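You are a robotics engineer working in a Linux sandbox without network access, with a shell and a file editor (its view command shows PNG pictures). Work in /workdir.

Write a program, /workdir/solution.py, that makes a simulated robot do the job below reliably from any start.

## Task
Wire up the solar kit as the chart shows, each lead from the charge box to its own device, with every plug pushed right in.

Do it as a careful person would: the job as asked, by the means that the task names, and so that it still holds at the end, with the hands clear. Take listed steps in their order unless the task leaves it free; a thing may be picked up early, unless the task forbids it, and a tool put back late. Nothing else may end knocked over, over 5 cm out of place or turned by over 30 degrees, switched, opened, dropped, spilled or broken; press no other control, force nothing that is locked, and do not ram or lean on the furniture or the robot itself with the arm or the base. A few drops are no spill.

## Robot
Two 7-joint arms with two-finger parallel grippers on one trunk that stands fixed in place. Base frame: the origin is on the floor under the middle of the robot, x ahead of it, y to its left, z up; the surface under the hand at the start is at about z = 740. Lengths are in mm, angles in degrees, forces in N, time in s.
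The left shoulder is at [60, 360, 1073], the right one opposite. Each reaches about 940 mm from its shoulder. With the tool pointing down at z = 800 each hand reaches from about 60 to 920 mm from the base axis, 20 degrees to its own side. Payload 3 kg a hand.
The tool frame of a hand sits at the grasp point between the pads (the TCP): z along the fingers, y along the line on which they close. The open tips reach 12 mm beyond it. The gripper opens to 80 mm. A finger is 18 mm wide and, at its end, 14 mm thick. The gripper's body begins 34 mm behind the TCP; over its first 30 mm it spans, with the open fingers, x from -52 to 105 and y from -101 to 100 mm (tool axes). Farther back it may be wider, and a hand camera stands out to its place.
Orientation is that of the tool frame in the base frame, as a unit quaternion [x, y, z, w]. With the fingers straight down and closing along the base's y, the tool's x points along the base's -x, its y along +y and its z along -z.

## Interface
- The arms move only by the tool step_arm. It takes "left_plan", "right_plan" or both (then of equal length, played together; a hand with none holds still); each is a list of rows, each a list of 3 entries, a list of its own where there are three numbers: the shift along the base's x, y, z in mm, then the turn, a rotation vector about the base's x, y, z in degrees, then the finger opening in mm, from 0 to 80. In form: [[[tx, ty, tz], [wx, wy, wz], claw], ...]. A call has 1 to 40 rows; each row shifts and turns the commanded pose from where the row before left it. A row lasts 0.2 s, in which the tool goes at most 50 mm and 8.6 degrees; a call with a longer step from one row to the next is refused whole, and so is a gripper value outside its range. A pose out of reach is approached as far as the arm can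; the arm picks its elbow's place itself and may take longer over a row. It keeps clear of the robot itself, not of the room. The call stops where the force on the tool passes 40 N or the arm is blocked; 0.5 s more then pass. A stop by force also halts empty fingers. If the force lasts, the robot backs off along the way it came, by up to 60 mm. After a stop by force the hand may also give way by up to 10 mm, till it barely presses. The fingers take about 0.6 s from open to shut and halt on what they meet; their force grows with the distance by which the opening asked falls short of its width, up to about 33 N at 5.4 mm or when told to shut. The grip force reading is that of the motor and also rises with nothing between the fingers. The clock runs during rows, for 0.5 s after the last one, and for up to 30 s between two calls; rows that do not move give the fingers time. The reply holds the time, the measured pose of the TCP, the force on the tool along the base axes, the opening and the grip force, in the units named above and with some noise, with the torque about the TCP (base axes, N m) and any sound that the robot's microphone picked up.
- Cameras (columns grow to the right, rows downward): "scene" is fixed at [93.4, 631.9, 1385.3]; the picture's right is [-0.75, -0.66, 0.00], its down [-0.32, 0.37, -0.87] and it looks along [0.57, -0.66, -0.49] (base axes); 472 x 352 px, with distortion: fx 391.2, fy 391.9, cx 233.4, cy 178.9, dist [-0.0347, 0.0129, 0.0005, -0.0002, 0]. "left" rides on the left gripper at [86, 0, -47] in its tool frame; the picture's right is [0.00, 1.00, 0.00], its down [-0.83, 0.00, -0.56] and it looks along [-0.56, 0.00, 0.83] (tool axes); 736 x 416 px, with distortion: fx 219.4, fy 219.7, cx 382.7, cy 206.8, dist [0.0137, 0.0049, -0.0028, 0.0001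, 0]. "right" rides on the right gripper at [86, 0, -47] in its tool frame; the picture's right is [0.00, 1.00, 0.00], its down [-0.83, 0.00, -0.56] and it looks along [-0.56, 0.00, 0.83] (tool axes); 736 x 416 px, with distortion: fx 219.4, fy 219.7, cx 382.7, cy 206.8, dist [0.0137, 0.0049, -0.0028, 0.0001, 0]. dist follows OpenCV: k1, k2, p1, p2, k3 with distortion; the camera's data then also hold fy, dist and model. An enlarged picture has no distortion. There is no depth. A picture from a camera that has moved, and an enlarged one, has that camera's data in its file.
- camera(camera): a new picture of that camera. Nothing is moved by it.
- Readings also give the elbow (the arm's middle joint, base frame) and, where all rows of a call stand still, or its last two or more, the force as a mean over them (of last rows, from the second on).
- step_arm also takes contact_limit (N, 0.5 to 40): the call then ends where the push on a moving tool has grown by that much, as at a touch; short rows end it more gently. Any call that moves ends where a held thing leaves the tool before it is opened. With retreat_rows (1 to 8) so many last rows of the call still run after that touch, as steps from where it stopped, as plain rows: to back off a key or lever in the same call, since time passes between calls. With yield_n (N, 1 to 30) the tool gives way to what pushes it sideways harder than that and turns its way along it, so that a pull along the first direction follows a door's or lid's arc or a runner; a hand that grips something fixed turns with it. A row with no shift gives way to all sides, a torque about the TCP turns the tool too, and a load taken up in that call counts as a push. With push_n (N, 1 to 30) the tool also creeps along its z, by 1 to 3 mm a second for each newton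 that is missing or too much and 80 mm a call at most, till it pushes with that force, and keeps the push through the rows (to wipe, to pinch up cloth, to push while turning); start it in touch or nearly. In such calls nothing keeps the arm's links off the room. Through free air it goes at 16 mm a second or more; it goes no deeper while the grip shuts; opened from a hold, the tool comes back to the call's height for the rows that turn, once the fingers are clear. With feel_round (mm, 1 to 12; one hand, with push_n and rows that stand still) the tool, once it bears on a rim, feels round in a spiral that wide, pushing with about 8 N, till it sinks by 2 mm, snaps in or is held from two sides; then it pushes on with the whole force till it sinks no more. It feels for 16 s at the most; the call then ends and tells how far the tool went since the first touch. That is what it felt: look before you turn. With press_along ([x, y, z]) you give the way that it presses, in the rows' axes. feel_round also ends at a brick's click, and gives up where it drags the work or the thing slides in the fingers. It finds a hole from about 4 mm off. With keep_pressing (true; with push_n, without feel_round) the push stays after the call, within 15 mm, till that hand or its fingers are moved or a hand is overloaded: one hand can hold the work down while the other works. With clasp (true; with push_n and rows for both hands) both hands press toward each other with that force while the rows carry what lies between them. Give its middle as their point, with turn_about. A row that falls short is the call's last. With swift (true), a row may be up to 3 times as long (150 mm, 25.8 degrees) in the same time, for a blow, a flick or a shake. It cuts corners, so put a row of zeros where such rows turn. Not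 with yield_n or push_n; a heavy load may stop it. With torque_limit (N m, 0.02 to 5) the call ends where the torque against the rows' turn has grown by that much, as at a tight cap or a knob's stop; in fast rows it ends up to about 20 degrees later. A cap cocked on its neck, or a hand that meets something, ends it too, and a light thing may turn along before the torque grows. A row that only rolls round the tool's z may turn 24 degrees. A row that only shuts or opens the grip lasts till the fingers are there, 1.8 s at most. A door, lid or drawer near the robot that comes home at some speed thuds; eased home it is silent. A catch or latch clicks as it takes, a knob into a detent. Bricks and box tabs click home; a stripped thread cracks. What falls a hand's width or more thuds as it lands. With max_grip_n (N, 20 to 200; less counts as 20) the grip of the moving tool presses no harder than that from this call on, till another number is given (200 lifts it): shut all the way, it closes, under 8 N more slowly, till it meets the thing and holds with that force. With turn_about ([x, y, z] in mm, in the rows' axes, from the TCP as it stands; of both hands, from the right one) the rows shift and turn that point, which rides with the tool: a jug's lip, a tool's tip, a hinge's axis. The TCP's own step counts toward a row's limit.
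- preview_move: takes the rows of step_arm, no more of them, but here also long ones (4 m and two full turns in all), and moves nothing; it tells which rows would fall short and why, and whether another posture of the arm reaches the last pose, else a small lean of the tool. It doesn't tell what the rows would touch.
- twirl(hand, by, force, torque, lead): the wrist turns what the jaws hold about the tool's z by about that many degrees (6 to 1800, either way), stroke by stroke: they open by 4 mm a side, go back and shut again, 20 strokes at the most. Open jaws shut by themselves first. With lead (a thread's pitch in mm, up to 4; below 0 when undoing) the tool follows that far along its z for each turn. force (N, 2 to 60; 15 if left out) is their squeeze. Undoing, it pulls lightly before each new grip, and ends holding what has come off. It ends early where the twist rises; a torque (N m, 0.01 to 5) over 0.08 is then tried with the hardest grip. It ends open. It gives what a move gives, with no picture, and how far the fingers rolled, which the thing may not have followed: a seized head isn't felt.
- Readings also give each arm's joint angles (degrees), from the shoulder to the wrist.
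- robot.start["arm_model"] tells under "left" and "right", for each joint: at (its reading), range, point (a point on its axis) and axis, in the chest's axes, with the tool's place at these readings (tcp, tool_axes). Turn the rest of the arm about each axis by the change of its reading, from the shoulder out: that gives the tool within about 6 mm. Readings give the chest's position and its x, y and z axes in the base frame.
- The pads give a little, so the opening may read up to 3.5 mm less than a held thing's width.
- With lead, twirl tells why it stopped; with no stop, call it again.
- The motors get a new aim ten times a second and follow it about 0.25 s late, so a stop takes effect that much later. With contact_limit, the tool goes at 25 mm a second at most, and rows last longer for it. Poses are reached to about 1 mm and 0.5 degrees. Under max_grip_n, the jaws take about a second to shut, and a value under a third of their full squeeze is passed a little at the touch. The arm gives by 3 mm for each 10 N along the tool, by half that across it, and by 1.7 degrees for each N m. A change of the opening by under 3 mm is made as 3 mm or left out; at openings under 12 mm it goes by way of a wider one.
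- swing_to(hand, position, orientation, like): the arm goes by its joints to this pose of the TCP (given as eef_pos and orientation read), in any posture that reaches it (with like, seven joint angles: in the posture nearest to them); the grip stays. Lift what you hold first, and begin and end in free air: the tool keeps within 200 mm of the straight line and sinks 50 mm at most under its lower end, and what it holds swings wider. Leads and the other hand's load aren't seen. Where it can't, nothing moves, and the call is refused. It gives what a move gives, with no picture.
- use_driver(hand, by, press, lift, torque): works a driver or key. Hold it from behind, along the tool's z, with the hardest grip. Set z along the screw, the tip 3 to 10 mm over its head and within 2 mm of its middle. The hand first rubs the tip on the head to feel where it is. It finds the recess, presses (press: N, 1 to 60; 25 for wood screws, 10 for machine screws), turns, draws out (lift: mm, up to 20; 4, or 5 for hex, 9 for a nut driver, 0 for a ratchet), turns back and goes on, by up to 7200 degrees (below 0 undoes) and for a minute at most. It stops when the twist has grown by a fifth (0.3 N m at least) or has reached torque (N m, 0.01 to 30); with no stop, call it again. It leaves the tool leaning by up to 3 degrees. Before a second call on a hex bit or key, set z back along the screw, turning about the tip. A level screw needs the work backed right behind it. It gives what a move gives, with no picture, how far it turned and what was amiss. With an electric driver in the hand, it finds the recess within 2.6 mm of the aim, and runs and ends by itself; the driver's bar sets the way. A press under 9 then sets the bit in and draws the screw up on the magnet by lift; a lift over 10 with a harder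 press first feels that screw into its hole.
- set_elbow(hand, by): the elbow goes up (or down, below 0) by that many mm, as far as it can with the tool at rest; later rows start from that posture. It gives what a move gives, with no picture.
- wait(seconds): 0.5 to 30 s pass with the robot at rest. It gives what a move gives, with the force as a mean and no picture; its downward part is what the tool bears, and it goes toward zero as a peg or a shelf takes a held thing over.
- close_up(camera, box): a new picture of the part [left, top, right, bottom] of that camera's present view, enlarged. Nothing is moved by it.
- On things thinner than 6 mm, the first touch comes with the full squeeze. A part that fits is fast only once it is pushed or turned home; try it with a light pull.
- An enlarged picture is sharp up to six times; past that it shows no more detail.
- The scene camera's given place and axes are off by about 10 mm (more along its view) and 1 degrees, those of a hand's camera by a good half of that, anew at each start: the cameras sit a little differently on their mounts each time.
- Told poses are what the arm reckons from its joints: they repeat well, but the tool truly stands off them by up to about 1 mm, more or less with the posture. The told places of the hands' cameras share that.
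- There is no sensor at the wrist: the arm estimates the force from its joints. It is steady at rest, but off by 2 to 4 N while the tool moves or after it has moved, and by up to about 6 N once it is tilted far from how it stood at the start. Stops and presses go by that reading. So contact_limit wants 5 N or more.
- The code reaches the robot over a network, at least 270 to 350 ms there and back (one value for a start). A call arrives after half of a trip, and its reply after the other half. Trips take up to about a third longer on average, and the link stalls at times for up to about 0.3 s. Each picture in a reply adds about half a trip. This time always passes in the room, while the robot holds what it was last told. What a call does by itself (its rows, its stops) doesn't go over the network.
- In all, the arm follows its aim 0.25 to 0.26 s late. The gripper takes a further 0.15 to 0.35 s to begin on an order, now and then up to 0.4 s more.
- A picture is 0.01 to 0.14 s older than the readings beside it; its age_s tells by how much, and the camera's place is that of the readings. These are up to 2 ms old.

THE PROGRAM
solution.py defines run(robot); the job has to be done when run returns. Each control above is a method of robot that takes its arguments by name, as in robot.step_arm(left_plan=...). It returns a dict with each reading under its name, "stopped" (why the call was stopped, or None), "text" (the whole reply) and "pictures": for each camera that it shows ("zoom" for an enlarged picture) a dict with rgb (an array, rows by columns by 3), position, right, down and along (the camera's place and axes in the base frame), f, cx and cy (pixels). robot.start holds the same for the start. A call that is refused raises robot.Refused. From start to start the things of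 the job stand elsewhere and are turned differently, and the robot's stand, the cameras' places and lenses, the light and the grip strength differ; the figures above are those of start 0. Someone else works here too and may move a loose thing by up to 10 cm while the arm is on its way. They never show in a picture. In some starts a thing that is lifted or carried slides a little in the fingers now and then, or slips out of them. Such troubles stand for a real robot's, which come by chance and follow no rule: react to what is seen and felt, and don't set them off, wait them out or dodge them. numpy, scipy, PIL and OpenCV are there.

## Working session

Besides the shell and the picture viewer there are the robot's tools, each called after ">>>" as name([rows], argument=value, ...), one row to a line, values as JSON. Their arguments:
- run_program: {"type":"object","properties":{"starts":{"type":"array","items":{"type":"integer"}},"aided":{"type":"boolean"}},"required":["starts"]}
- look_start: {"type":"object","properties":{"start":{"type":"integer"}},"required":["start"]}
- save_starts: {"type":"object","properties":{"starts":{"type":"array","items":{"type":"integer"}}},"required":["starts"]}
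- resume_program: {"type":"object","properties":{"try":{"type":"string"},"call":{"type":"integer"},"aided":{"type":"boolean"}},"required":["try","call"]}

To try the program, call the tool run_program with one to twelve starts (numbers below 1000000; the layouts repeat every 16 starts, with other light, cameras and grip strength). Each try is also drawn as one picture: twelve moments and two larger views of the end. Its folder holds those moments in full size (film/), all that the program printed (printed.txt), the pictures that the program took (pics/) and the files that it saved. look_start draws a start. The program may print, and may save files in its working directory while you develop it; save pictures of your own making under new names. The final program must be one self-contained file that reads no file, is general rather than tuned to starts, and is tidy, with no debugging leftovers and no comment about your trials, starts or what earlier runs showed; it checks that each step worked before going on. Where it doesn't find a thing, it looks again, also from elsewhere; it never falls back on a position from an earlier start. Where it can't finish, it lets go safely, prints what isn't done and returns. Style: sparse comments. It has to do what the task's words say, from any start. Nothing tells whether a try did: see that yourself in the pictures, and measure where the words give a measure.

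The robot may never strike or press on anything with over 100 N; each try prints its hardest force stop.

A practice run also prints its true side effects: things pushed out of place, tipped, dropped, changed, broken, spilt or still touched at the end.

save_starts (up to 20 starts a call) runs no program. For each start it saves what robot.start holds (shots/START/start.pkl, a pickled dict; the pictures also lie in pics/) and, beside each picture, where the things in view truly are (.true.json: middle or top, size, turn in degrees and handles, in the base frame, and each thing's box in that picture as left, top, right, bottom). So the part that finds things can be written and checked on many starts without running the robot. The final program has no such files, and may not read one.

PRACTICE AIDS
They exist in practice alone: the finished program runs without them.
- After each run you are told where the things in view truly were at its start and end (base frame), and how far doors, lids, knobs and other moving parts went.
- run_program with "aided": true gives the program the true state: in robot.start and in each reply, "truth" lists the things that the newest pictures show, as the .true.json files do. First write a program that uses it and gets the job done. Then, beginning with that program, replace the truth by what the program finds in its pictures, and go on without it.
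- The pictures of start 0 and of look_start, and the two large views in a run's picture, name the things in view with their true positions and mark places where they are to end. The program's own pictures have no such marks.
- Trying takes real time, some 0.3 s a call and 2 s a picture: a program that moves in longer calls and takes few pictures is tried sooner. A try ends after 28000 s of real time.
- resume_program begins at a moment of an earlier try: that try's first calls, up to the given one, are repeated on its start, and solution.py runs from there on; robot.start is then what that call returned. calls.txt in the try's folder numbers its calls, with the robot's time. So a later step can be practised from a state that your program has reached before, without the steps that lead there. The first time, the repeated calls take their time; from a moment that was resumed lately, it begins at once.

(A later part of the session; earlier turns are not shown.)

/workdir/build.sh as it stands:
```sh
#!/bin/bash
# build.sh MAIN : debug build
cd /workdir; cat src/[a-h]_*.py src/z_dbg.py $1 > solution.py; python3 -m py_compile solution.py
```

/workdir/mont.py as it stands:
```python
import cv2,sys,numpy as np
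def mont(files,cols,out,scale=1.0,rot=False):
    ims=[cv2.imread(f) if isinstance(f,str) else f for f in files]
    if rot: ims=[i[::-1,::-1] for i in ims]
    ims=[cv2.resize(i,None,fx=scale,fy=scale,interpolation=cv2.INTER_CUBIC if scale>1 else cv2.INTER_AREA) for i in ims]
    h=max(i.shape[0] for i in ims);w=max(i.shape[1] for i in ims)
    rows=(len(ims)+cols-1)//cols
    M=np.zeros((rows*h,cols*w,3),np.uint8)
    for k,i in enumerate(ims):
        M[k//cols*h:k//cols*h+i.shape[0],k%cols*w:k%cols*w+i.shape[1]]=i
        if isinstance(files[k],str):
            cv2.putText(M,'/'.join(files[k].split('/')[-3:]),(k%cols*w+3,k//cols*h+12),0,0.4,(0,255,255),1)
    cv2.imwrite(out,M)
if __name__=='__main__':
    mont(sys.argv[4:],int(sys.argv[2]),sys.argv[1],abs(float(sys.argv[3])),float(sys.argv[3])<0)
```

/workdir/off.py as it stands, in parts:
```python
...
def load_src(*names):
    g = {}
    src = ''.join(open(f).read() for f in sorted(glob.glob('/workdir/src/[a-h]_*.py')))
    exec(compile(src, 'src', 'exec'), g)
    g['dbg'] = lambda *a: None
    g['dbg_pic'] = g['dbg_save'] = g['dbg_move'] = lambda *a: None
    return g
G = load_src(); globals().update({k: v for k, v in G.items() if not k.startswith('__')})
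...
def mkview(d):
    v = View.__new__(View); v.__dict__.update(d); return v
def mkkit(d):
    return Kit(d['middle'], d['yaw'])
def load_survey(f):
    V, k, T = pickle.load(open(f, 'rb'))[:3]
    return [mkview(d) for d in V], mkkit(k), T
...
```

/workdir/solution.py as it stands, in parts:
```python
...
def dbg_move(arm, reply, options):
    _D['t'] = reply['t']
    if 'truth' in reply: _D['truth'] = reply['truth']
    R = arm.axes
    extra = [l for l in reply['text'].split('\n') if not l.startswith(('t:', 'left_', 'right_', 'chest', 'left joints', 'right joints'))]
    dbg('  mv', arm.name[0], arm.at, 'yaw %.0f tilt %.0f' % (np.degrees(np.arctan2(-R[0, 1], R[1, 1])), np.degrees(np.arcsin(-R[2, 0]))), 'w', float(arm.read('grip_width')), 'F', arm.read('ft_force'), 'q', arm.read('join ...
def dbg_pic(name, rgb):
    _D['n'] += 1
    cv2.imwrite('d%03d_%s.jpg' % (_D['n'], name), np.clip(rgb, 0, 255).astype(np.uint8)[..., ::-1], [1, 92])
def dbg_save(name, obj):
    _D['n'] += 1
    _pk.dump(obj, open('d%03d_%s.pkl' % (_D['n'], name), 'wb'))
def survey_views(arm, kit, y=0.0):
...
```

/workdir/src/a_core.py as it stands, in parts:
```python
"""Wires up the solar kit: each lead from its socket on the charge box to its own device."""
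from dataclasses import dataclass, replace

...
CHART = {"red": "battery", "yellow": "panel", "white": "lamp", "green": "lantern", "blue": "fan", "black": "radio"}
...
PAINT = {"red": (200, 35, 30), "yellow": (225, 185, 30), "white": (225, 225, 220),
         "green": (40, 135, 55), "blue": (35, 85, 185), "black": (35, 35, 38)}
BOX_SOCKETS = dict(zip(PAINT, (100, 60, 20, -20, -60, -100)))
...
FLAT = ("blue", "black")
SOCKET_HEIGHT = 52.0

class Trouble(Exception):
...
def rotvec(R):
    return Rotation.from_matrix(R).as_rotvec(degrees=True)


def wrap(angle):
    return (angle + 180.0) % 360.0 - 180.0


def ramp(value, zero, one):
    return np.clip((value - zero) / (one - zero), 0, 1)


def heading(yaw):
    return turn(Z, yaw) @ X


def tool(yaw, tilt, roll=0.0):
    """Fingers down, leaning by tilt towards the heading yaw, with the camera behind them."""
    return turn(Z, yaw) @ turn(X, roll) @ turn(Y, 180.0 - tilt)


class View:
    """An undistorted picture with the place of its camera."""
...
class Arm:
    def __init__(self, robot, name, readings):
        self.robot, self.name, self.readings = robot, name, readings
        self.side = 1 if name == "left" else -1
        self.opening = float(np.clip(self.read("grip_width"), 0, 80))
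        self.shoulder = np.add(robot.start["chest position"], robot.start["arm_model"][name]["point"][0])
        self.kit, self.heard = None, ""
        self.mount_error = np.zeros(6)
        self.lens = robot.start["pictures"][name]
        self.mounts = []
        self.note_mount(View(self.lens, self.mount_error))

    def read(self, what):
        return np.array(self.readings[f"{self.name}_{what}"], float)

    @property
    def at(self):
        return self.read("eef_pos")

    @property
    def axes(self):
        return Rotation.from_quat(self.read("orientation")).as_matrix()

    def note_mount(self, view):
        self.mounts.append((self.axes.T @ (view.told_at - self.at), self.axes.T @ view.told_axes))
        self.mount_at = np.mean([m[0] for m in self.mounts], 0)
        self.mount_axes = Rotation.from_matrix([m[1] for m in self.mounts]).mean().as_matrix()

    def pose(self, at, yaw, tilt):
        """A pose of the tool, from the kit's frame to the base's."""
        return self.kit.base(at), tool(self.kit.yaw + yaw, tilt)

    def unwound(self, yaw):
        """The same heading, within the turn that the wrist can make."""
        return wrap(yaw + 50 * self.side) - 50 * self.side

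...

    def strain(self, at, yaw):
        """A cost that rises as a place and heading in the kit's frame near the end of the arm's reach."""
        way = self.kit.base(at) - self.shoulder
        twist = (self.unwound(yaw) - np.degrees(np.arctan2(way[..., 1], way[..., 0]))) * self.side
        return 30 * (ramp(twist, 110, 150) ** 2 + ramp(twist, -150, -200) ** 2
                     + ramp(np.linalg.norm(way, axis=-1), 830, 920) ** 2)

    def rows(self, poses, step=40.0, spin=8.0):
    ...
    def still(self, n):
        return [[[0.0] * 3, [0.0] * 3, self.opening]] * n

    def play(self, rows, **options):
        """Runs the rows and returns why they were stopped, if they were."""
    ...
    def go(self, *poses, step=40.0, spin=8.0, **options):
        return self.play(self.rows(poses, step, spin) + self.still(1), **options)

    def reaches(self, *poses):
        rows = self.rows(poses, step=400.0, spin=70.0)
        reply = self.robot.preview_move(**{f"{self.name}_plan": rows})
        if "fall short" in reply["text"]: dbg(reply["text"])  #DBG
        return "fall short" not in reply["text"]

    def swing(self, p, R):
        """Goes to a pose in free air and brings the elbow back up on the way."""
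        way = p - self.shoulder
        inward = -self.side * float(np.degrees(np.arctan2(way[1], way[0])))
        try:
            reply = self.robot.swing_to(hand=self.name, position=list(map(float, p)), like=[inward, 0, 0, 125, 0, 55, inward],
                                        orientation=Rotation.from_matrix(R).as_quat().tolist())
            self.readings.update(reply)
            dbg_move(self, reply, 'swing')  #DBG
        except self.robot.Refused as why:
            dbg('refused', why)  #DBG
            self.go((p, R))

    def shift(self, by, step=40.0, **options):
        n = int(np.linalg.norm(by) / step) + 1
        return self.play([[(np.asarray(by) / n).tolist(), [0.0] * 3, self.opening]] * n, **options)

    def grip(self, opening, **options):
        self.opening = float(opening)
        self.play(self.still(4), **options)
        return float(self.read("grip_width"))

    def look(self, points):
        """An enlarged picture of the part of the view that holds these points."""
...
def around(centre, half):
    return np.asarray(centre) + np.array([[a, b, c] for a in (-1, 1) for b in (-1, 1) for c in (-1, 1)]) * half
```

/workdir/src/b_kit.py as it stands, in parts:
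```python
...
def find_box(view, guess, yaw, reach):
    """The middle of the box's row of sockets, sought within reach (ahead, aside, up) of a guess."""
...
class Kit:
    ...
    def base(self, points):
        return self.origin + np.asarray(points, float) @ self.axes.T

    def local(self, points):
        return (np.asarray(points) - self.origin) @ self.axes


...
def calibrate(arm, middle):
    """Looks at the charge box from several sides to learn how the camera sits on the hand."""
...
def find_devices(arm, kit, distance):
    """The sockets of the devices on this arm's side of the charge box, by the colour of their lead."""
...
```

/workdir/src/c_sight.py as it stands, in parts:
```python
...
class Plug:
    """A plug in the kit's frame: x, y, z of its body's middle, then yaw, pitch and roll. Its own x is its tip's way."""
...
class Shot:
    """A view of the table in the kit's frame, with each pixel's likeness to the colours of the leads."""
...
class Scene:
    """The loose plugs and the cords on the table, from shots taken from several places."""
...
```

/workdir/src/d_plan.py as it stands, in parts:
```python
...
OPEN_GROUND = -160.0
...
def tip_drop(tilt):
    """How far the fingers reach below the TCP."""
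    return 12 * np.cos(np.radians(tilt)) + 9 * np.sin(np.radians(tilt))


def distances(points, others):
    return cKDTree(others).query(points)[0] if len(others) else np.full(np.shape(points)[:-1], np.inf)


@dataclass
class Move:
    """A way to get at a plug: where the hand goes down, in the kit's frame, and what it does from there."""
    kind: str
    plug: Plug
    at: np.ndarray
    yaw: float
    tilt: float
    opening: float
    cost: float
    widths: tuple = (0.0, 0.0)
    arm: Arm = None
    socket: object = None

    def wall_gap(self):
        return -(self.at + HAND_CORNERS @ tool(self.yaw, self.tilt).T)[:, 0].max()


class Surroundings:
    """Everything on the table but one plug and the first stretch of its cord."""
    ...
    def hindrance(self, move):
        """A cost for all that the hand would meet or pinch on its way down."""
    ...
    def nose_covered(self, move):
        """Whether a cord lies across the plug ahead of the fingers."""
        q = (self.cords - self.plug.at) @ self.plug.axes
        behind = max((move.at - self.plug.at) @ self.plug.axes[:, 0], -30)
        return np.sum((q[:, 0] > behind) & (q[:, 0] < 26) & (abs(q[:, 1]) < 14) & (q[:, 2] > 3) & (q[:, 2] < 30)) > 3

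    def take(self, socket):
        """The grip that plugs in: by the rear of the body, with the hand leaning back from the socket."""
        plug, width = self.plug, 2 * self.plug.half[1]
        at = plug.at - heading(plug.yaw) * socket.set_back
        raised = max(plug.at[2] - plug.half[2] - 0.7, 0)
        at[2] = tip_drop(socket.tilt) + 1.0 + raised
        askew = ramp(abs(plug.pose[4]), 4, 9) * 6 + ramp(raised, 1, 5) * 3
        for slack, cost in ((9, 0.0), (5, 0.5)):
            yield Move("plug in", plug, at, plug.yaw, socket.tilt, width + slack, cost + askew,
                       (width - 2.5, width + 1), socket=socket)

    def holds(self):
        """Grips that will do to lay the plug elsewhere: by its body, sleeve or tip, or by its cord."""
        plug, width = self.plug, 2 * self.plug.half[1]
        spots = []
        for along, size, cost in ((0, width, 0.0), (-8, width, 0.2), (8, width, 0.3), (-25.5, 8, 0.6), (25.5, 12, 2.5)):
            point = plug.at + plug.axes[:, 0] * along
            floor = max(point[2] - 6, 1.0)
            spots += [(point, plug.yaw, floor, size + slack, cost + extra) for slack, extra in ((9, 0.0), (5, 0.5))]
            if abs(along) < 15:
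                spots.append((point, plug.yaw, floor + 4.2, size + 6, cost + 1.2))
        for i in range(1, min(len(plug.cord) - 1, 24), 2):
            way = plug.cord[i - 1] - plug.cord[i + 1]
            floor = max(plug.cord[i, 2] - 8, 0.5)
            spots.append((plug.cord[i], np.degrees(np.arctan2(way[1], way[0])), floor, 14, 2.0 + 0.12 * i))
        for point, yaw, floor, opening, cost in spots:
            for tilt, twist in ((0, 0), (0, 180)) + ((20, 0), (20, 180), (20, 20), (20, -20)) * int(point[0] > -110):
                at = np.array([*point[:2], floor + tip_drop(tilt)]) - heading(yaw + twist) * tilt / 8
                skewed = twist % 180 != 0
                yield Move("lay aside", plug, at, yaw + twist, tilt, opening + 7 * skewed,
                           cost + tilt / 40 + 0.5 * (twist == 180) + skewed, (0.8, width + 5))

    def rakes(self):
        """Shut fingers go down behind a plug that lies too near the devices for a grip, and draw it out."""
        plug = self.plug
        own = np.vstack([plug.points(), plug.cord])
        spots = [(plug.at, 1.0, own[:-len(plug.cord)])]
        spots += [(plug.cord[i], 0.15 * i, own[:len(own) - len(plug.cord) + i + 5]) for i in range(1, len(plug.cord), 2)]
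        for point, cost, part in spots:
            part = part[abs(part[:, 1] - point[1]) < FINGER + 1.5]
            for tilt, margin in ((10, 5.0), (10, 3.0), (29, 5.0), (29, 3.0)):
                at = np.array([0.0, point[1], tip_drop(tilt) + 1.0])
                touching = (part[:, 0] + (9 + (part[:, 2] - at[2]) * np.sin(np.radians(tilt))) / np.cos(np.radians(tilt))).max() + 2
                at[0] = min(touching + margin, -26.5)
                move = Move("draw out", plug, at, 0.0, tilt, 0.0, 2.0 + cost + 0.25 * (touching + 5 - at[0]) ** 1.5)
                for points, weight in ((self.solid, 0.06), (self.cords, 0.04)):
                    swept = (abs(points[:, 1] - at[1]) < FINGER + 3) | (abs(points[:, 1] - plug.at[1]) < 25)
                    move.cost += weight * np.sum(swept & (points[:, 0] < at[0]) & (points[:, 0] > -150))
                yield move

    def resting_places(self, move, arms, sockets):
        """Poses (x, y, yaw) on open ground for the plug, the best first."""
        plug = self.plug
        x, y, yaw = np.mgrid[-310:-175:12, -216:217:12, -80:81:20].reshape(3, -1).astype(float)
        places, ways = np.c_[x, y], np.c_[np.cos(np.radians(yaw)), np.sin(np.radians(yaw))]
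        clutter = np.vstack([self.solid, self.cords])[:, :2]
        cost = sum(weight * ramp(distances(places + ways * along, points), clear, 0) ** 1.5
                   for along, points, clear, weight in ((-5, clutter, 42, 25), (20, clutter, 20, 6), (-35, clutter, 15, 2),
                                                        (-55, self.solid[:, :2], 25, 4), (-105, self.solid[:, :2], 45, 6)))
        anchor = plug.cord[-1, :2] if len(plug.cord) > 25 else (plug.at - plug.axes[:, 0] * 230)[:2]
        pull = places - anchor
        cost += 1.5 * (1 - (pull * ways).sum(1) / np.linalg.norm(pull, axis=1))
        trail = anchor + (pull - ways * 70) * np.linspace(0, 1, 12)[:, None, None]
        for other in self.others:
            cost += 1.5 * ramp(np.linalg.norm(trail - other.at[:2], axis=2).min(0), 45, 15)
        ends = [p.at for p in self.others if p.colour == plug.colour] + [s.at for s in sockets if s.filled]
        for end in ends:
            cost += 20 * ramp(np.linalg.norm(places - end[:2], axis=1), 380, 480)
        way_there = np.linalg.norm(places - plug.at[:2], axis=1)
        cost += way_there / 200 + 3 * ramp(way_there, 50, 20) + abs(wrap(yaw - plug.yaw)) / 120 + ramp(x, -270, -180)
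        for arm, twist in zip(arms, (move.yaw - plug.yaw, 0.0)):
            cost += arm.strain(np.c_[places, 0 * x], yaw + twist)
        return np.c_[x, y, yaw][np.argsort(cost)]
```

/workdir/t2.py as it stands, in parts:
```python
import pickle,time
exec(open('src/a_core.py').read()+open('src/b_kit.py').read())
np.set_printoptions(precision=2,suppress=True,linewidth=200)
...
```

```bash
cd /workdir && python3 - <<'EOF'
s=open('src/a_core.py').read()
a=s.index('    def swing(self'); b=s.index('    def shift(self, by')
s=s[:a]+'''    def raise_elbow(self):
        if abs(self.read("joint angles")[2]) > 25:
            self.readings.update(self.robot.set_elbow(hand=self.name, by=250))
            dbg_move(self, self.readings, 'elbow')  #DBG

'''+s[b:]
s=s.replace('''    def strain(self''','''    @property
    def tilt(self):
        return np.degrees(np.arcsin(-self.axes[2, 0]))

    @property
    def place(self):
        return self.kit.local(self.at)

    def strain(self''')
s=s.replace("self.play(self.still(4), **options)","self.play(self.still(2), **options)")
s=s.replace("return self.play(self.rows(poses, step, spin) + self.still(1), **options)","return self.play(self.rows(poses, step, spin), **options)")
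open('src/a_core.py','w').write(s)
s=open('src/d_plan.py').read()
s=s.replace('''    widths: tuple = (0.0, 0.0)
''','''    widths: tuple = (0.0, 0.0)
    behind: float = 0.0
    twist: float = 0.0
''')
s=s.replace("(width - 2.5, width + 1), socket=socket)","(width - 2.5, width + 1), socket.set_back, socket=socket)")
s=s.replace("spots += [(point, plug.yaw, floor, size + slack, cost + extra)","spots += [(point, plug.yaw, floor, size + slack, -along, cost + extra)")
s=s.replace("floor + 4.2, size + 6, cost + 1.2","floor + 4.2, size + 6, -along, cost + 1.2")
s=s.replace("floor, 14, 2.0 + 0.12 * i))","floor, 14, 30 + 5 * i, 2.0 + 0.12 * i))")
s=s.replace("for point, yaw, floor, opening, cost in spots:","for point, yaw, floor, opening, behind, cost in spots:")
s=s.replace("(0.8, width + 5))","(0.8, width + 5), behind, twist)")
s=s.replace('''        for arm, twist in zip(arms, (move.yaw - plug.yaw, 0.0)):
            cost += arm.strain(np.c_[places, 0 * x], yaw + twist)
''','''        hands = places - ways * move.behind
        cost += 10 * ramp(hands[:, 0], -330, -360) + move.arm.strain(np.c_[hands, 0 * x], yaw + move.twist)
        cost += next_arm.strain(np.c_[places, 0 * x], yaw)
''').replace("def resting_places(self, move, arms, sockets):","def resting_places(self, move, next_arm, sockets):")
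s=s.replace('''@dataclass
class Move:''','''@dataclass(eq=False)
class Socket:
    """The radio is the tallest thing in the row: the hand must lean back further and hold the plug shorter there."""
    colour: str
    owner: str
    at: np.ndarray
    filled: bool = False

    def __post_init__(self):
        self.tilt, self.set_back = (31.0, 11.0) if self.owner == "radio" else (28.0, 7.5)

    def seated_plug(self):
        return Plug(self.colour, [*(self.at - X * 15.5), 0, 0, 0])


@dataclass(eq=False)
class Move:''').replace("socket: object = None","socket: Socket = None")
open('src/d_plan.py','w').write(s)
EOF
cat > src/e_hands.py <<'EOF'
# ---- the handling ----

TURNING_LINE = -140.0
TOUCH = 8.0


def route(arm, at, yaw, tilt, height):
    """Poses that lead to the given height before a place. All turning is done well away from the devices."""
    here, yaw = arm.place, arm.unwound(yaw)
    start = np.array([min(here[0], TURNING_LINE), here[1], here[2]])
    end = np.array([min(at[0], TURNING_LINE), at[1], height])
    return [(arm.kit.base(start), arm.axes), arm.pose((start + end) / 2, (arm.yaw + yaw) / 2, (arm.tilt + tilt) / 2),
            arm.pose(end, yaw, tilt)]


def way_to(move):
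    arm = move.arm
    stand_off = X * max(18 - move.wall_gap(), 0)
    poses = [arm.pose(move.at + lift, move.yaw, move.tilt) for lift in (Z * 65 - stand_off, Z * 28 - stand_off, Z * 24, 0)]
    return route(arm, move.at, move.yaw, move.tilt, 110) + poses


def reach(arm, *poses, **options):
    stopped = arm.go(*poses, **options)
    if stopped or np.linalg.norm(arm.at - poses[-1][0]) > 6 or np.linalg.norm(rotvec(poses[-1][1] @ arm.axes.T)) > 4:
        raise Trouble(f"the {arm.name} hand was held up on its way")


def go_down(move):
    arm, poses = move.arm, way_to(move)
    arm.opening = float(move.opening)
    reach(arm, *poses[:3])
    reach(arm, *poses[3:5], step=20)
    arm.go(*poses[5:], step=4, contact_limit=TOUCH)
    short = np.linalg.norm(arm.at - poses[-1][0])
    if short > (2.5 if move.kind == "plug in" else 5.5):
        raise Trouble("something lies under the fingers")


def check_grip(move):
    if not move.widths[0] <= move.arm.read("grip_width") <= move.widths[1]:
        raise Trouble(f"the {move.plug.colour} plug is not in the fingers as it should be")


def pick_up(move, surroundings, height):
    arm = move.arm
    go_down(move)
    arm.grip(0)
    try:
        check_grip(move)
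    except Trouble:
        arm.grip(move.opening)
        raise
    start = arm.place
    stations = [start + Z * 3]
    if surroundings.nose_covered(move):
        back = -heading(move.plug.yaw) * 45
        stations.append(stations[0] + back - X * max(back[0], 0))
    stations.append([*stations[-1][:2], height])
    reach(arm, *(arm.pose(p, move.yaw, move.tilt) for p in stations), step=12)
    check_grip(move)


def carry(move, at, yaw, height, guarded):
    """Once other leads are fast a cord can snag, so the hand then goes slowly and stops at a pull."""
    options = {"contact_limit": TOUCH + 1} if guarded else {}
    reach(move.arm, *route(move.arm, at, yaw, move.tilt, height), step=18, spin=6, **options)
    check_grip(move)


def carrying_height(move):
    return 55 + 0.6 * max(move.behind - 30, 0)


def lay_down(move, place, guarded):
    arm, way, yaw = move.arm, heading(place[2]), place[2] + move.twist
    raised = max(move.plug.at[2] - move.plug.half[2] - 0.7, 0)
    by_cord = move.behind > 45
    at = np.array([*place[:2], tip_drop(move.tilt) + 2 if by_cord else max(move.at[2] - raised, tip_drop(move.tilt) + 1) + 0.7])
    at -= way * move.behind
    before = at + way * (35 if by_cord else -15)
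    carry(move, before, yaw, carrying_height(move), guarded)
    arm.go(arm.pose(at + Z * 14, yaw, move.tilt), arm.pose(at, yaw, move.tilt), contact_limit=TOUCH)
    arm.grip(move.opening + 2)


def draw_out(move):
    arm = move.arm
    go_down(move)
    length = (move.plug.at[0] + 125) * 1.2 + 8
    reach(arm, arm.pose(arm.place - X * max(length, 40), move.yaw, move.tilt), step=5, contact_limit=TOUCH + 4)
    arm.go(arm.pose(arm.place + (12, 0, 20), move.yaw, move.tilt), step=10)


def push_home(arm, to_tip):
    """Pushes until the plug snaps in, rocking it a little if it binds."""
    ahead = arm.kit.axes[:, 0].tolist()
    arm.play(arm.still(7), push_n=24, press_along=ahead)
    rocking = [[(sign * shift).tolist(), (sign * twist).tolist(), 0.0] for shift, twist in ((-0.7 * Z, -1.2 * Y), (0.5 * Y, Z))
               for sign in (1, 1, 0, -1, -1, -1, 0, 1)]
    for _ in range(2):
        if "snap" not in arm.heard:
            arm.play(rocking, push_n=30, press_along=ahead, turn_about=to_tip.tolist())
    return "snap" in arm.heard


def plug_in(move):
    arm, socket = move.arm, move.socket
    to_tip = np.array([25 + move.behind, 0, move.plug.half[2] - tip_drop(move.tilt) - 1.0])
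    at_rim = socket.at - to_tip

    def pose(offset):
        return arm.pose(at_rim + offset, 0, move.tilt + 1)

    reach(arm, pose((-35, 0, 25)), pose((-12, 0, 0)), step=15)
    check_grip(move)
    dbg_held(move)  #DBG
    arm.heard = ""
    for spiral in (4, 7):
        arm.go(pose((-4, 0, 0)), step=4, contact_limit=TOUCH)
        arm.go(pose((9, 0, 0)), step=1.5, contact_limit=6)
        depth = arm.place[0] - at_rim[0]
        dbg('depth', depth); dbg_tip(move)  #DBG
        if depth < 2.0:
            arm.play(arm.still(10), push_n=22, press_along=arm.kit.axes[:, 0].tolist(), feel_round=spiral)
            dbg_tip(move)  #DBG
        if "snap" in arm.heard or arm.place[0] - at_rim[0] > 1.5 and push_home(arm, to_tip):
            socket.filled = True
            arm.grip(move.widths[1] + 7)
            dbg('seated', arm.place - at_rim); dbg_tip(move)  #DBG
            arm.go((arm.kit.base(arm.place + (-14, 0, 35)), arm.axes), step=12)
            return
        check_grip(move)
        arm.go((arm.kit.base(arm.place - X * 14), arm.axes), step=3)
    reach(arm, pose((-35, 0, 25)), step=10)


EOF
cat > src/f_job.py <<'EOF'
# ---- the job ----

class Job:
    def __init__(self, robot):
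        self.robot = robot
        readings = dict(robot.start)
        self.arms = [Arm(robot, name, readings) for name in ("left", "right")]
        self.working = None
        self.sockets, self.tried = [], []

    def rest(self, arm):
        arm.go((arm.shoulder + (340, 190 * arm.side, -20), tool(0, 0)))
        arm.raise_elbow()

    def use(self, arm):
        if self.working not in (arm, None):
            self.rest(self.working)
        self.working = arm

    def clear_hand(self):
        """Sets down whatever is still held, opens, and lifts the hand away from the table and the devices."""
        arm = self.working
        if arm is None or arm.kit is None:
            return
        if arm.opening == 0 and arm.read("grip_width") > 0.8:
            x, y, z = arm.place
            low = np.array([min(x, -110), y, tip_drop(arm.tilt) + 4])
            arm.go((arm.kit.base([*low[:2], z]), arm.axes), step=5, contact_limit=TOUCH + 4)
            arm.go((arm.kit.base([*arm.place[:2], low[2]]), arm.axes), step=5, contact_limit=TOUCH)
            arm.grip(arm.read("grip_width") + 10)
        x, y, z = arm.place
        if z < 150:
            arm.go((arm.kit.base([x - 3, y, max(z, 75)]), arm.axes), step=15)
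            arm.opening = max(arm.opening, 30.0)
            arm.go((arm.kit.base([min(x, TURNING_LINE), y, 170]), arm.axes))

    def first_sight_of_box(self):
        ahead = np.array([750.0, 0.0, 790.0])
        for arm in self.arms:
            middle = find_box(View(arm.lens, arm.mount_error), ahead, 0, (100, 200, 40))
            if middle is not None:
                return middle
        for y in (0, 200, -200):
            arm = self.arms[y < 0]
            self.rest(self.arms[y >= 0])
            arm.go(([480, y, 1020], tool(0, 5)))
            middle = find_box(arm.look(around(ahead + Y * y, (120, 320, 60))), ahead + Y * y, 0, (140, 200, 40))
            if middle is not None:
                return middle
        raise Trouble("the charge box was not found")

    def measure_kit(self):
        middle = self.first_sight_of_box()
        self.working, devices = self.arms[0], {}
        for arm in self.arms[::-1]:
            self.use(arm)
            arm.kit = calibrate(arm, middle)
            arm.raise_elbow()
            devices.update(find_devices(arm, arm.kit, 220))
        for arm in self.arms:
            if len(devices) < len(CHART):
                self.use(arm)
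                devices = {**find_devices(arm, arm.kit, 270), **devices}
        for colour, y in BOX_SOCKETS.items():
            if colour in devices:
                self.sockets += [Socket(colour, "charge box", np.array([0, y, SOCKET_HEIGHT])),
                                 Socket(colour, CHART[colour], devices[colour])]

    def empty(self, colour=None):
        return [s for s in self.sockets if not s.filled and colour in (None, s.colour)]

    def shot_from(self, eye, points):
        """A shot from this place of the camera, with the fingers just out of the way of the table."""
        arm = self.working
        arm.opening = 80.0
        camera = arm.mount_at + arm.mount_axes @ arm.mount_error[:3]
        tilt = np.degrees(np.arctan2(-eye[0], eye[2] - 30) - np.arctan2(camera[0] - 9, 12 - camera[2]))
        R = tool(arm.kit.yaw, tilt)
        goal = arm.kit.base(eye) - R @ camera
        arm.go(((arm.at + goal) / 2, tool(arm.kit.yaw + arm.yaw / 2, (arm.tilt + tilt) / 2)), (goal, R), step=48, spin=8.4)
        arm.raise_elbow()
        return Shot(arm.look(arm.kit.base(points)), arm.kit)

    def survey(self, y):
        side = self.working.side
        eyes = ((-180, y + 120 * side, 340), (-280, y - 140 * side, 330), (-400, y + 40 * side, 320))
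        shots = [self.shot_from(eye, around((-185, y, 10), (185, 280, 10))) for eye in eyes]
        scene = Scene(shots, y, {colour: len(self.empty(colour)) for colour in PAINT})
        dbg_scene(self, scene, y)  #DBG
        return scene

    def options(self, scene, surroundings):
        """All moves with their costs. Plugs near the devices come first: wired leads would hang over them."""
        crowded = [plug for plug in scene.plugs if plug.at[0] > OPEN_GROUND]
        for plug in scene.plugs:
            near = surroundings[plug]
            moves = [move for socket in self.empty(plug.colour) for move in near.take(socket)]
            for move in moves:
                move.cost += 12 * any(other is not plug for other in crowded) - plug.at[0] / 400
                move.cost += sum(8 * ramp(np.linalg.norm(other.at - move.socket.at), 400, 520)
                                 for other in near.others if other.colour == plug.colour)
            shifts = list(near.holds()) + (list(near.rakes()) if plug.at[0] > -115 else [])
            for move in shifts:
                move.cost += 2.0 + (plug.at[0] - OPEN_GROUND) / 50 if plug in crowded else 3.5 + 6 * bool(crowded)
            for move in moves + shifts:
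                if move.wall_gap() < 2.5:
                    continue
                move.cost += 2.5 * sum(kind == move.kind and np.linalg.norm(at - move.at) < 10 for kind, at in self.tried)
                for arm in self.arms:
                    strain = arm.strain(move.at, move.yaw) + (arm.strain(move.socket.at - X * 25, 0) if move.socket else 0)
                    yield replace(move, arm=arm, cost=move.cost + strain + 0.6 * (arm is not self.working))

    def choose(self, scene):
        seated = [s.seated_plug() for s in self.sockets if s.filled]
        surroundings = {plug: Surroundings(scene, plug, seated) for plug in scene.plugs}
        queue = [(move.cost, i, False, move) for i, move in enumerate(self.options(scene, surroundings))]
        heapq.heapify(queue)
        while queue and queue[0][0] < 40:
            cost, i, complete, move = heapq.heappop(queue)
            if not complete:
                heapq.heappush(queue, (cost + surroundings[move.plug].hindrance(move), i, True, move))
                continue
            self.use(move.arm)
            dbg('MOVE', move.kind, move.plug.colour, move.arm.name, move.at, 'yaw %.0f tilt %.0f open %.0f behind %.0f cost %.1f/%.1f' % (move.yaw, move.tilt, move.opening, move.behind, move.cost, cost), move.socket and move.socket.owner)  #DBG
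            if move.arm.reaches(*way_to(move)):
                return move, surroundings[move.plug]
        return None

    def carry_out(self, move, surroundings):
        self.tried.append((move.kind, move.at))
        guarded = any(s.filled for s in self.sockets)
        if move.kind == "draw out":
            draw_out(move)
            return
        if move.socket:
            pick_up(move, surroundings, 85)
            carry(move, move.socket.at, 0, 90, guarded)
            plug_in(move)
            if move.socket.filled:
                return
        else:
            pick_up(move, surroundings, carrying_height(move))
        next_arm = self.arms[int(self.empty(move.plug.colour)[-1].at[1] < 0)]
        places = surroundings.resting_places(move, next_arm, [s for s in self.sockets if s.colour == move.plug.colour])
        dbg('place', places[0])  #DBG
        lay_down(move, places[0], guarded)

    def wire_up(self):
        sights = [0, 300, -300]
        blind = 0
        while self.empty() and blind < 6 and len(self.tried) < MOST_MOVES:
            if sights[0] or blind:
                self.use(self.arms[int(sights[0] < 0 if sights[0] else self.working is self.arms[0])])
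            choice = self.choose(self.survey(sights[0]))
            if choice is None:
                blind += 1
                sights.append(sights.pop(0))
                continue
            blind = 0
            try:
                self.carry_out(*choice)
            except (Trouble, self.robot.Refused) as trouble:
                dbg('TROUBLE', trouble)  #DBG
            self.clear_hand()


EOF
sed -i 's/^from dataclasses import dataclass, replace/import heapq\nfrom dataclasses import dataclass, replace/; s/^SOCKET_HEIGHT = 52.0/SOCKET_HEIGHT = 52.0\nMOST_MOVES = 45/' src/a_core.py
cat > src/z_dbg.py <<'EOF'
import pickle as _pk, time as _tm, re as _re
np.set_printoptions(precision=1, suppress=True, linewidth=200)
cv2.setNumThreads(1)
_D = {'t': 0, 'n': 0, 'truth': None, 'calls': 0}
def dbg(*a):
    with open('dbg.txt', 'a') as f:
        print('%.0f' % _D['t'], *[round(x, 2) if isinstance(x, float) else x for x in a], file=f)
def dbg_move(arm, reply, options):
    _D['t'] = reply['t']
    if 'truth' in reply: _D['truth'] = reply['truth']
    R = arm.axes
    extra = ' '.join(l for l in reply['text'].split('\n') if not l.startswith(('t:', 'left_', 'right_', 'chest', 'left joints', 'right joints', 'stops so far')))
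    extra = _re.sub(r'; the commanded pose.*', '', extra).replace('the force on the tool changed by as much as was asked', 'TOUCH')
    dbg('  mv', arm.name[0], arm.at if arm.kit is None else arm.place, 'y%.0f t%.1f' % (np.degrees(np.arctan2(-R[0, 1], R[1, 1])), np.degrees(np.arcsin(-R[2, 0]))), 'w', float(arm.read('grip_width')), 'F', arm.read('ft_force').round().astype(int), 'q', arm.read('joint angles').round().astype(int)[[2, 4, 5, 6]], extra)
def dbg_pic(name, rgb):
    _D['n'] += 1
    cv2.imwrite('d%03d_%s.jpg' % (_D['n'], name), np.clip(rgb, 0, 255).astype(np.uint8)[..., ::-1], [1, 92])
def dbg_save(name, obj):
    _D['n'] += 1
    _pk.dump(obj, open('d%03d_%s.pkl' % (_D['n'], name), 'wb'))
def _pack(v):
    return {**v.__dict__, 'rgb': cv2.imencode('.jpg', v.rgb[..., ::-1], [1, 97, cv2.IMWRITE_JPEG_SAMPLING_FACTOR, cv2.IMWRITE_JPEG_SAMPLING_FACTOR_444])[1].tobytes()}
def dbg_scene(job, scene, y):
    loose = {c: len(job.empty(c)) for c in PAINT}
    dbg_save('survey', ([_pack(s.view) for s in scene.shots], job.working.kit.__dict__, _D['truth'], y, loose, [(s.colour, s.owner, s.at, s.filled) for s in job.sockets], job.tried, job.working.name))
    dbg('SCENE', _D['n'], 'y', y, 'found %d of %d' % (len(scene.plugs), sum(loose.values())), 'cpu %.0f' % _tm.process_time(), ' '.join('%s(%.0f %.0f %.0f|%.0f)%s' % (p.colour[:3], *p.at, p.yaw, '' if p.score > .55 and p.other > .08 else '?%.2f/%.2f' % (p.score, p.other)) for p in scene.plugs))
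def dbg_held(move):
    a = move.arm
    v = a.look(around(a.at - Z * 8, (22, 22, 22)))
    dbg_save('held', ([_pack(v)], a.kit.__dict__, _D['truth'], a.at, a.axes, move.plug.colour, move.behind, move.tilt, move.socket.at))
def dbg_tip(move):
    T = [t for t in _D['truth'] or [] if t['name'] == move.plug.colour + ' plug']
    if T:
        t = min(T, key=lambda t: np.linalg.norm(t['centre'] - move.arm.at))
        dbg('    true plug-socket', move.arm.kit.local(t['centre']) - move.socket.at, 'in hand', t['centre'] - move.arm.at, 'yaw', wrap(t['yaw'] + 90), 'tilt', t['tilt'])
EOF
cat > src/m1.py <<'EOF'
def run(robot):
    job = Job(robot)
    job.measure_kit()
    job.wire_up()
    for arm in job.arms:
        job.use(arm)
        for y in (0, 130, 250, 380):
            s = job.shot_from((-150, y * arm.side, 250), around((-30, y * arm.side, 52), (45, 150, 10)))
            dbg_save('final', ([_pack(s.view)], arm.kit.__dict__, _D['truth'], [(s.colour, s.owner, s.at, s.filled) for s in job.sockets]))
    job.rest(arm)
    print('empty', [(s.colour, s.owner) for s in job.empty()], len(job.tried))
EOF
python3 - <<'EOF'
s=open('/workdir/off.py').read()
s=s.replace("v.__dict__.update(d); return v","v.__dict__.update(d)\n    if isinstance(v.rgb,bytes): v.rgb=np.ascontiguousarray(cv2.imdecode(np.frombuffer(v.rgb,np.uint8),1)[...,::-1])\n    return v")
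s=s.replace("g['dbg'] = lambda *a: None","g['dbg'] = lambda *a: None\n    g['dbg_scene'] = lambda *a: None")
s+='''
def fake_job(kit, sockets=None, tried=(), working='left'):
    class R: start=pickle.load(open('/workdir/shots/0/start.pkl','rb'))
    job=Job(R); job.working=job.arms[working=='right']; job.tried=list(tried)
    for a in job.arms: a.kit=kit; a.reaches=lambda *p: True
    job.rest=lambda a: None
    dev=dict(zip(PAINT,(305,410,200,-195,-425,-305)))
    job.sockets=[Socket(*s) for s in sockets] if sockets else [Socket(c,o,np.array([0,y,52.])) for c in PAINT for o,y in (('charge box',BOX_SOCKETS[c]),(CHART[c],dev[c]))]
    return job
'''
open('/workdir/off.py','w').write(s)
EOF
cat > t7.py <<'EOF'
from off import *
G['dbg']=print
for f in sorted(glob.glob('runs/012*/d005_survey.pkl')):
    V,kit,T=load_survey(f)
    sc=Scene([Shot(v,kit) for v in V],0,{c:2 for c in PAINT}); job=fake_job(kit); t0=time.time()
    for k in range(12):
        move,sur=job.choose(sc); t1=time.time()
        if move.socket: break
        if k==0: print(f,sur.resting_places(move,job.arms[0],[])[0],'%.2f %.2f'%(t1-t0,time.time()-t1))
        sc.plugs.remove(move.plug); c=move.plug.colour; sc.cords[c]=sc.cords[c][distances(sc.cords[c][:,:2],move.plug.cord[:,:2])>7]
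EOF
./build.sh src/m1.py && python3 t7.py
```

```text
MOVE lay aside black left [-148.61   44.34   13.  ] yaw -59 tilt 0 open 17 behind 26 cost 3.1/3.1 None
runs/012_start17/d005_survey.pkl [-274.   96.  -80.] 0.16 0.03
MOVE lay aside black left [-104.91   42.59   13.  ] yaw -66 tilt 0 open 27 behind 0 cost 3.1/3.1 None
MOVE draw out blue left [-78.96 -79.43  14.38] yaw 0 tilt 10 open 0 behind 0 cost 6.1/6.1 None
MOVE draw out blue right [-45.74 -73.3   15.86] yaw 0 tilt 29 open 0 behind 0 cost 6.6/6.6 None
MOVE draw out white right [ -59.52 -162.15   14.38] yaw 0 tilt 10 open 0 behind 0 cost 6.3/6.3 None
MOVE draw out white right [ -27.68 -180.37   15.86] yaw 0 tilt 29 open 0 behind 0 cost 7.9/7.9 None
MOVE draw out red left [-52.26 171.85  14.38] yaw 0 tilt 10 open 0 behind 0 cost 8.5/8.5 None
MOVE draw out red left [-26.5  195.01  15.86] yaw 0 tilt 29 open 0 behind 0 cost 10.1/10.1 None
MOVE lay aside yellow left [-238.31 -159.47   13.  ] yaw 285 tilt 0 open 19 behind 0 cost 4.5/4.5 None
MOVE lay aside yellow left [-205.82 -150.22   13.17] yaw 286 tilt 0 open 23 behind 0 cost 4.0/4.0 None
MOVE lay aside green left [-224.97   32.89   13.25] yaw -126 tilt 0 open 17 behind 26 cost 4.1/5.1 None
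MOVE plug in green left [-264.24   37.63   15.82] yaw -124 tilt 28 open 23 behind 8 cost 0.7/5.6 charge box
MOVE lay aside red left [-141.16   17.99   13.  ] yaw -85 tilt 0 open 23 behind 8 cost 2.6/2.6 None
runs/012_start18/d005_survey.pkl [-310.   84.  -80.] 0.12 0.03
MOVE lay aside black left [-114.75  122.97   13.  ] yaw -95 tilt 0 open 27 behind 0 cost 2.9/2.9 None
MOVE lay aside red left [-105.39   -0.99   13.01] yaw -88 tilt 0 open 23 behind 0 cost 3.1/3.1 None
MOVE lay aside blue left [-131.28 -120.52   13.  ] yaw 278 tilt 0 open 17 behind 26 cost 3.6/3.6 None
MOVE draw out white right [ -68.26 -105.61   15.86] yaw 0 tilt 29 open 0 behind 0 cost 7.2/7.4 None
MOVE draw out white right [ -33.25 -102.44   15.86] yaw 0 tilt 29 open 0 behind 0 cost 7.0/7.0 None
MOVE plug in blue right [-166.08  -94.09   15.82] yaw 94 tilt 28 open 27 behind 8 cost 0.4/0.4 charge box
MOVE lay aside blue left [-110.66  -83.67   13.  ] yaw 275 tilt 0 open 17 behind 26 cost 4.0/4.0 None
runs/012_start24/d005_survey.pkl [-214.  156.   80.] 0.19 0.03
MOVE draw out blue left [-60.09 -89.91  15.86] yaw 0 tilt 29 open 0 behind 0 cost 5.8/5.8 None
MOVE draw out white right [ -66.48 -186.09   15.86] yaw 0 tilt 29 open 0 behind 0 cost 6.4/6.6 None
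MOVE draw out white right [ -33.59 -177.15   15.86] yaw 0 tilt 29 open 0 behind 0 cost 6.2/6.2 None
MOVE lay aside red right [-100.06  177.79   14.85] yaw -55 tilt 20 open 21 behind 95 cost 8.6/9.0 None
MOVE draw out black right [-82.6   84.15  15.86] yaw 0 tilt 29 open 0 behind 0 cost 6.7/6.7 None
MOVE draw out black right [-46.94  44.13  15.86] yaw 0 tilt 29 open 0 behind 0 cost 6.2/6.2 None
MOVE draw out red right [-26.5   91.42  15.86] yaw 0 tilt 29 open 0 behind 0 cost 7.5/7.5 None
MOVE plug in yellow right [-190.83 -144.3    15.82] yaw 113 tilt 28 open 19 behind 8 cost 1.0/1.0 charge box
MOVE lay aside black left [-155.03  110.     13.  ] yaw -80 tilt 0 open 17 behind 26 cost 2.8/2.8 None
runs/012_start26/d005_survey.pkl [-226.  120.  -80.] 0.14 0.03
MOVE lay aside black left [-117.86   90.34   13.  ] yaw -79 tilt 0 open 27 behind 0 cost 2.8/2.8 None
MOVE lay aside blue left [-133.09  -38.96   13.  ] yaw 282 tilt 0 open 17 behind 26 cost 3.5/3.8 None
MOVE draw out red left [-44.65 105.75  15.86] yaw 0 tilt 29 open 0 behind 0 cost 6.3/6.3 None
MOVE draw out white left [ -63.53 -181.17   14.38] yaw 0 tilt 10 open 0 behind 0 cost 7.6/7.6 None
MOVE draw out white left [ -28.89 -169.02   15.86] yaw 0 tilt 29 open 0 behind 0 cost 8.3/8.3 None
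MOVE lay aside green left [-230.02  -23.87   13.25] yaw -74 tilt 0 open 19 behind 0 cost 10.0/10.0 None
MOVE lay aside green left [-262.34  -33.52   13.07] yaw -74 tilt 0 open 23 behind 0 cost 9.5/9.5 None
MOVE lay aside blue left [-171.61  -21.1    13.  ] yaw 282 tilt 0 open 27 behind 0 cost 10.0/10.0 None
MOVE draw out red left [-26.5  206.59  15.86] yaw 0 tilt 29 open 0 behind 0 cost 10.4/10.4 None
MOVE plug in yellow right [-206.12 -150.8    15.82] yaw 113 tilt 28 open 19 behind 8 cost 3.0/3.0 charge box
MOVE lay aside white right [-109.11  -72.79   12.5 ] yaw 80 tilt 0 open 14 behind 105 cost 7.6/7.6 None
runs/012_start31/d005_survey.pkl [-286.  180.   80.] 0.20 0.03
MOVE lay aside black right [-117.09   23.44   15.  ] yaw -37 tilt 0 open 14 behind 85 cost 6.8/6.8 None
MOVE draw out black right [-31.94 -21.53  15.86] yaw 0 tilt 29 open 0 behind 0 cost 7.5/7.5 None
MOVE draw out white right [-43.83  -2.66  15.86] yaw 0 tilt 29 open 0 behind 0 cost 6.7/6.7 None
MOVE draw out red left [-54.48 198.89  14.38] yaw 0 tilt 10 open 0 behind 0 cost 7.2/7.2 None
MOVE draw out red left [-26.9  221.91  15.86] yaw 0 tilt 29 open 0 behind 0 cost 7.6/7.6 None
MOVE plug in green right [-195.28  153.27   15.82] yaw -72 tilt 28 open 19 behind 8 cost 1.7/1.7 charge box
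MOVE lay aside black left [-172.15   86.6    13.  ] yaw -53 tilt 0 open 13 behind 26 cost 3.2/3.2 None
runs/012_start39/d005_survey.pkl [-274.   96.  -80.] 0.15 0.03
MOVE lay aside blue left [-153.   -140.72   13.  ] yaw 273 tilt 0 open 17 behind 26 cost 3.2/3.2 None
MOVE lay aside blue left [-120.46 -113.72   13.  ] yaw 273 tilt 0 open 27 behind 0 cost 3.3/3.3 None
MOVE lay aside white left [-99.22 -63.    16.33] yaw 66 tilt 20 open 17 behind 26 cost 4.5/4.5 None
MOVE draw out red left [-55.06 144.28  14.38] yaw 0 tilt 10 open 0 behind 0 cost 6.3/6.3 None
MOVE draw out white left [-43.24 -83.05  15.86] yaw 0 tilt 29 open 0 behind 0 cost 6.3/6.3 None
MOVE draw out red left [-26.5  174.02  15.86] yaw 0 tilt 29 open 0 behind 0 cost 8.0/8.0 None
MOVE plug in black left [-188.06   52.76   15.82] yaw -54 tilt 28 open 27 behind 8 cost 0.6/0.6 charge box
```

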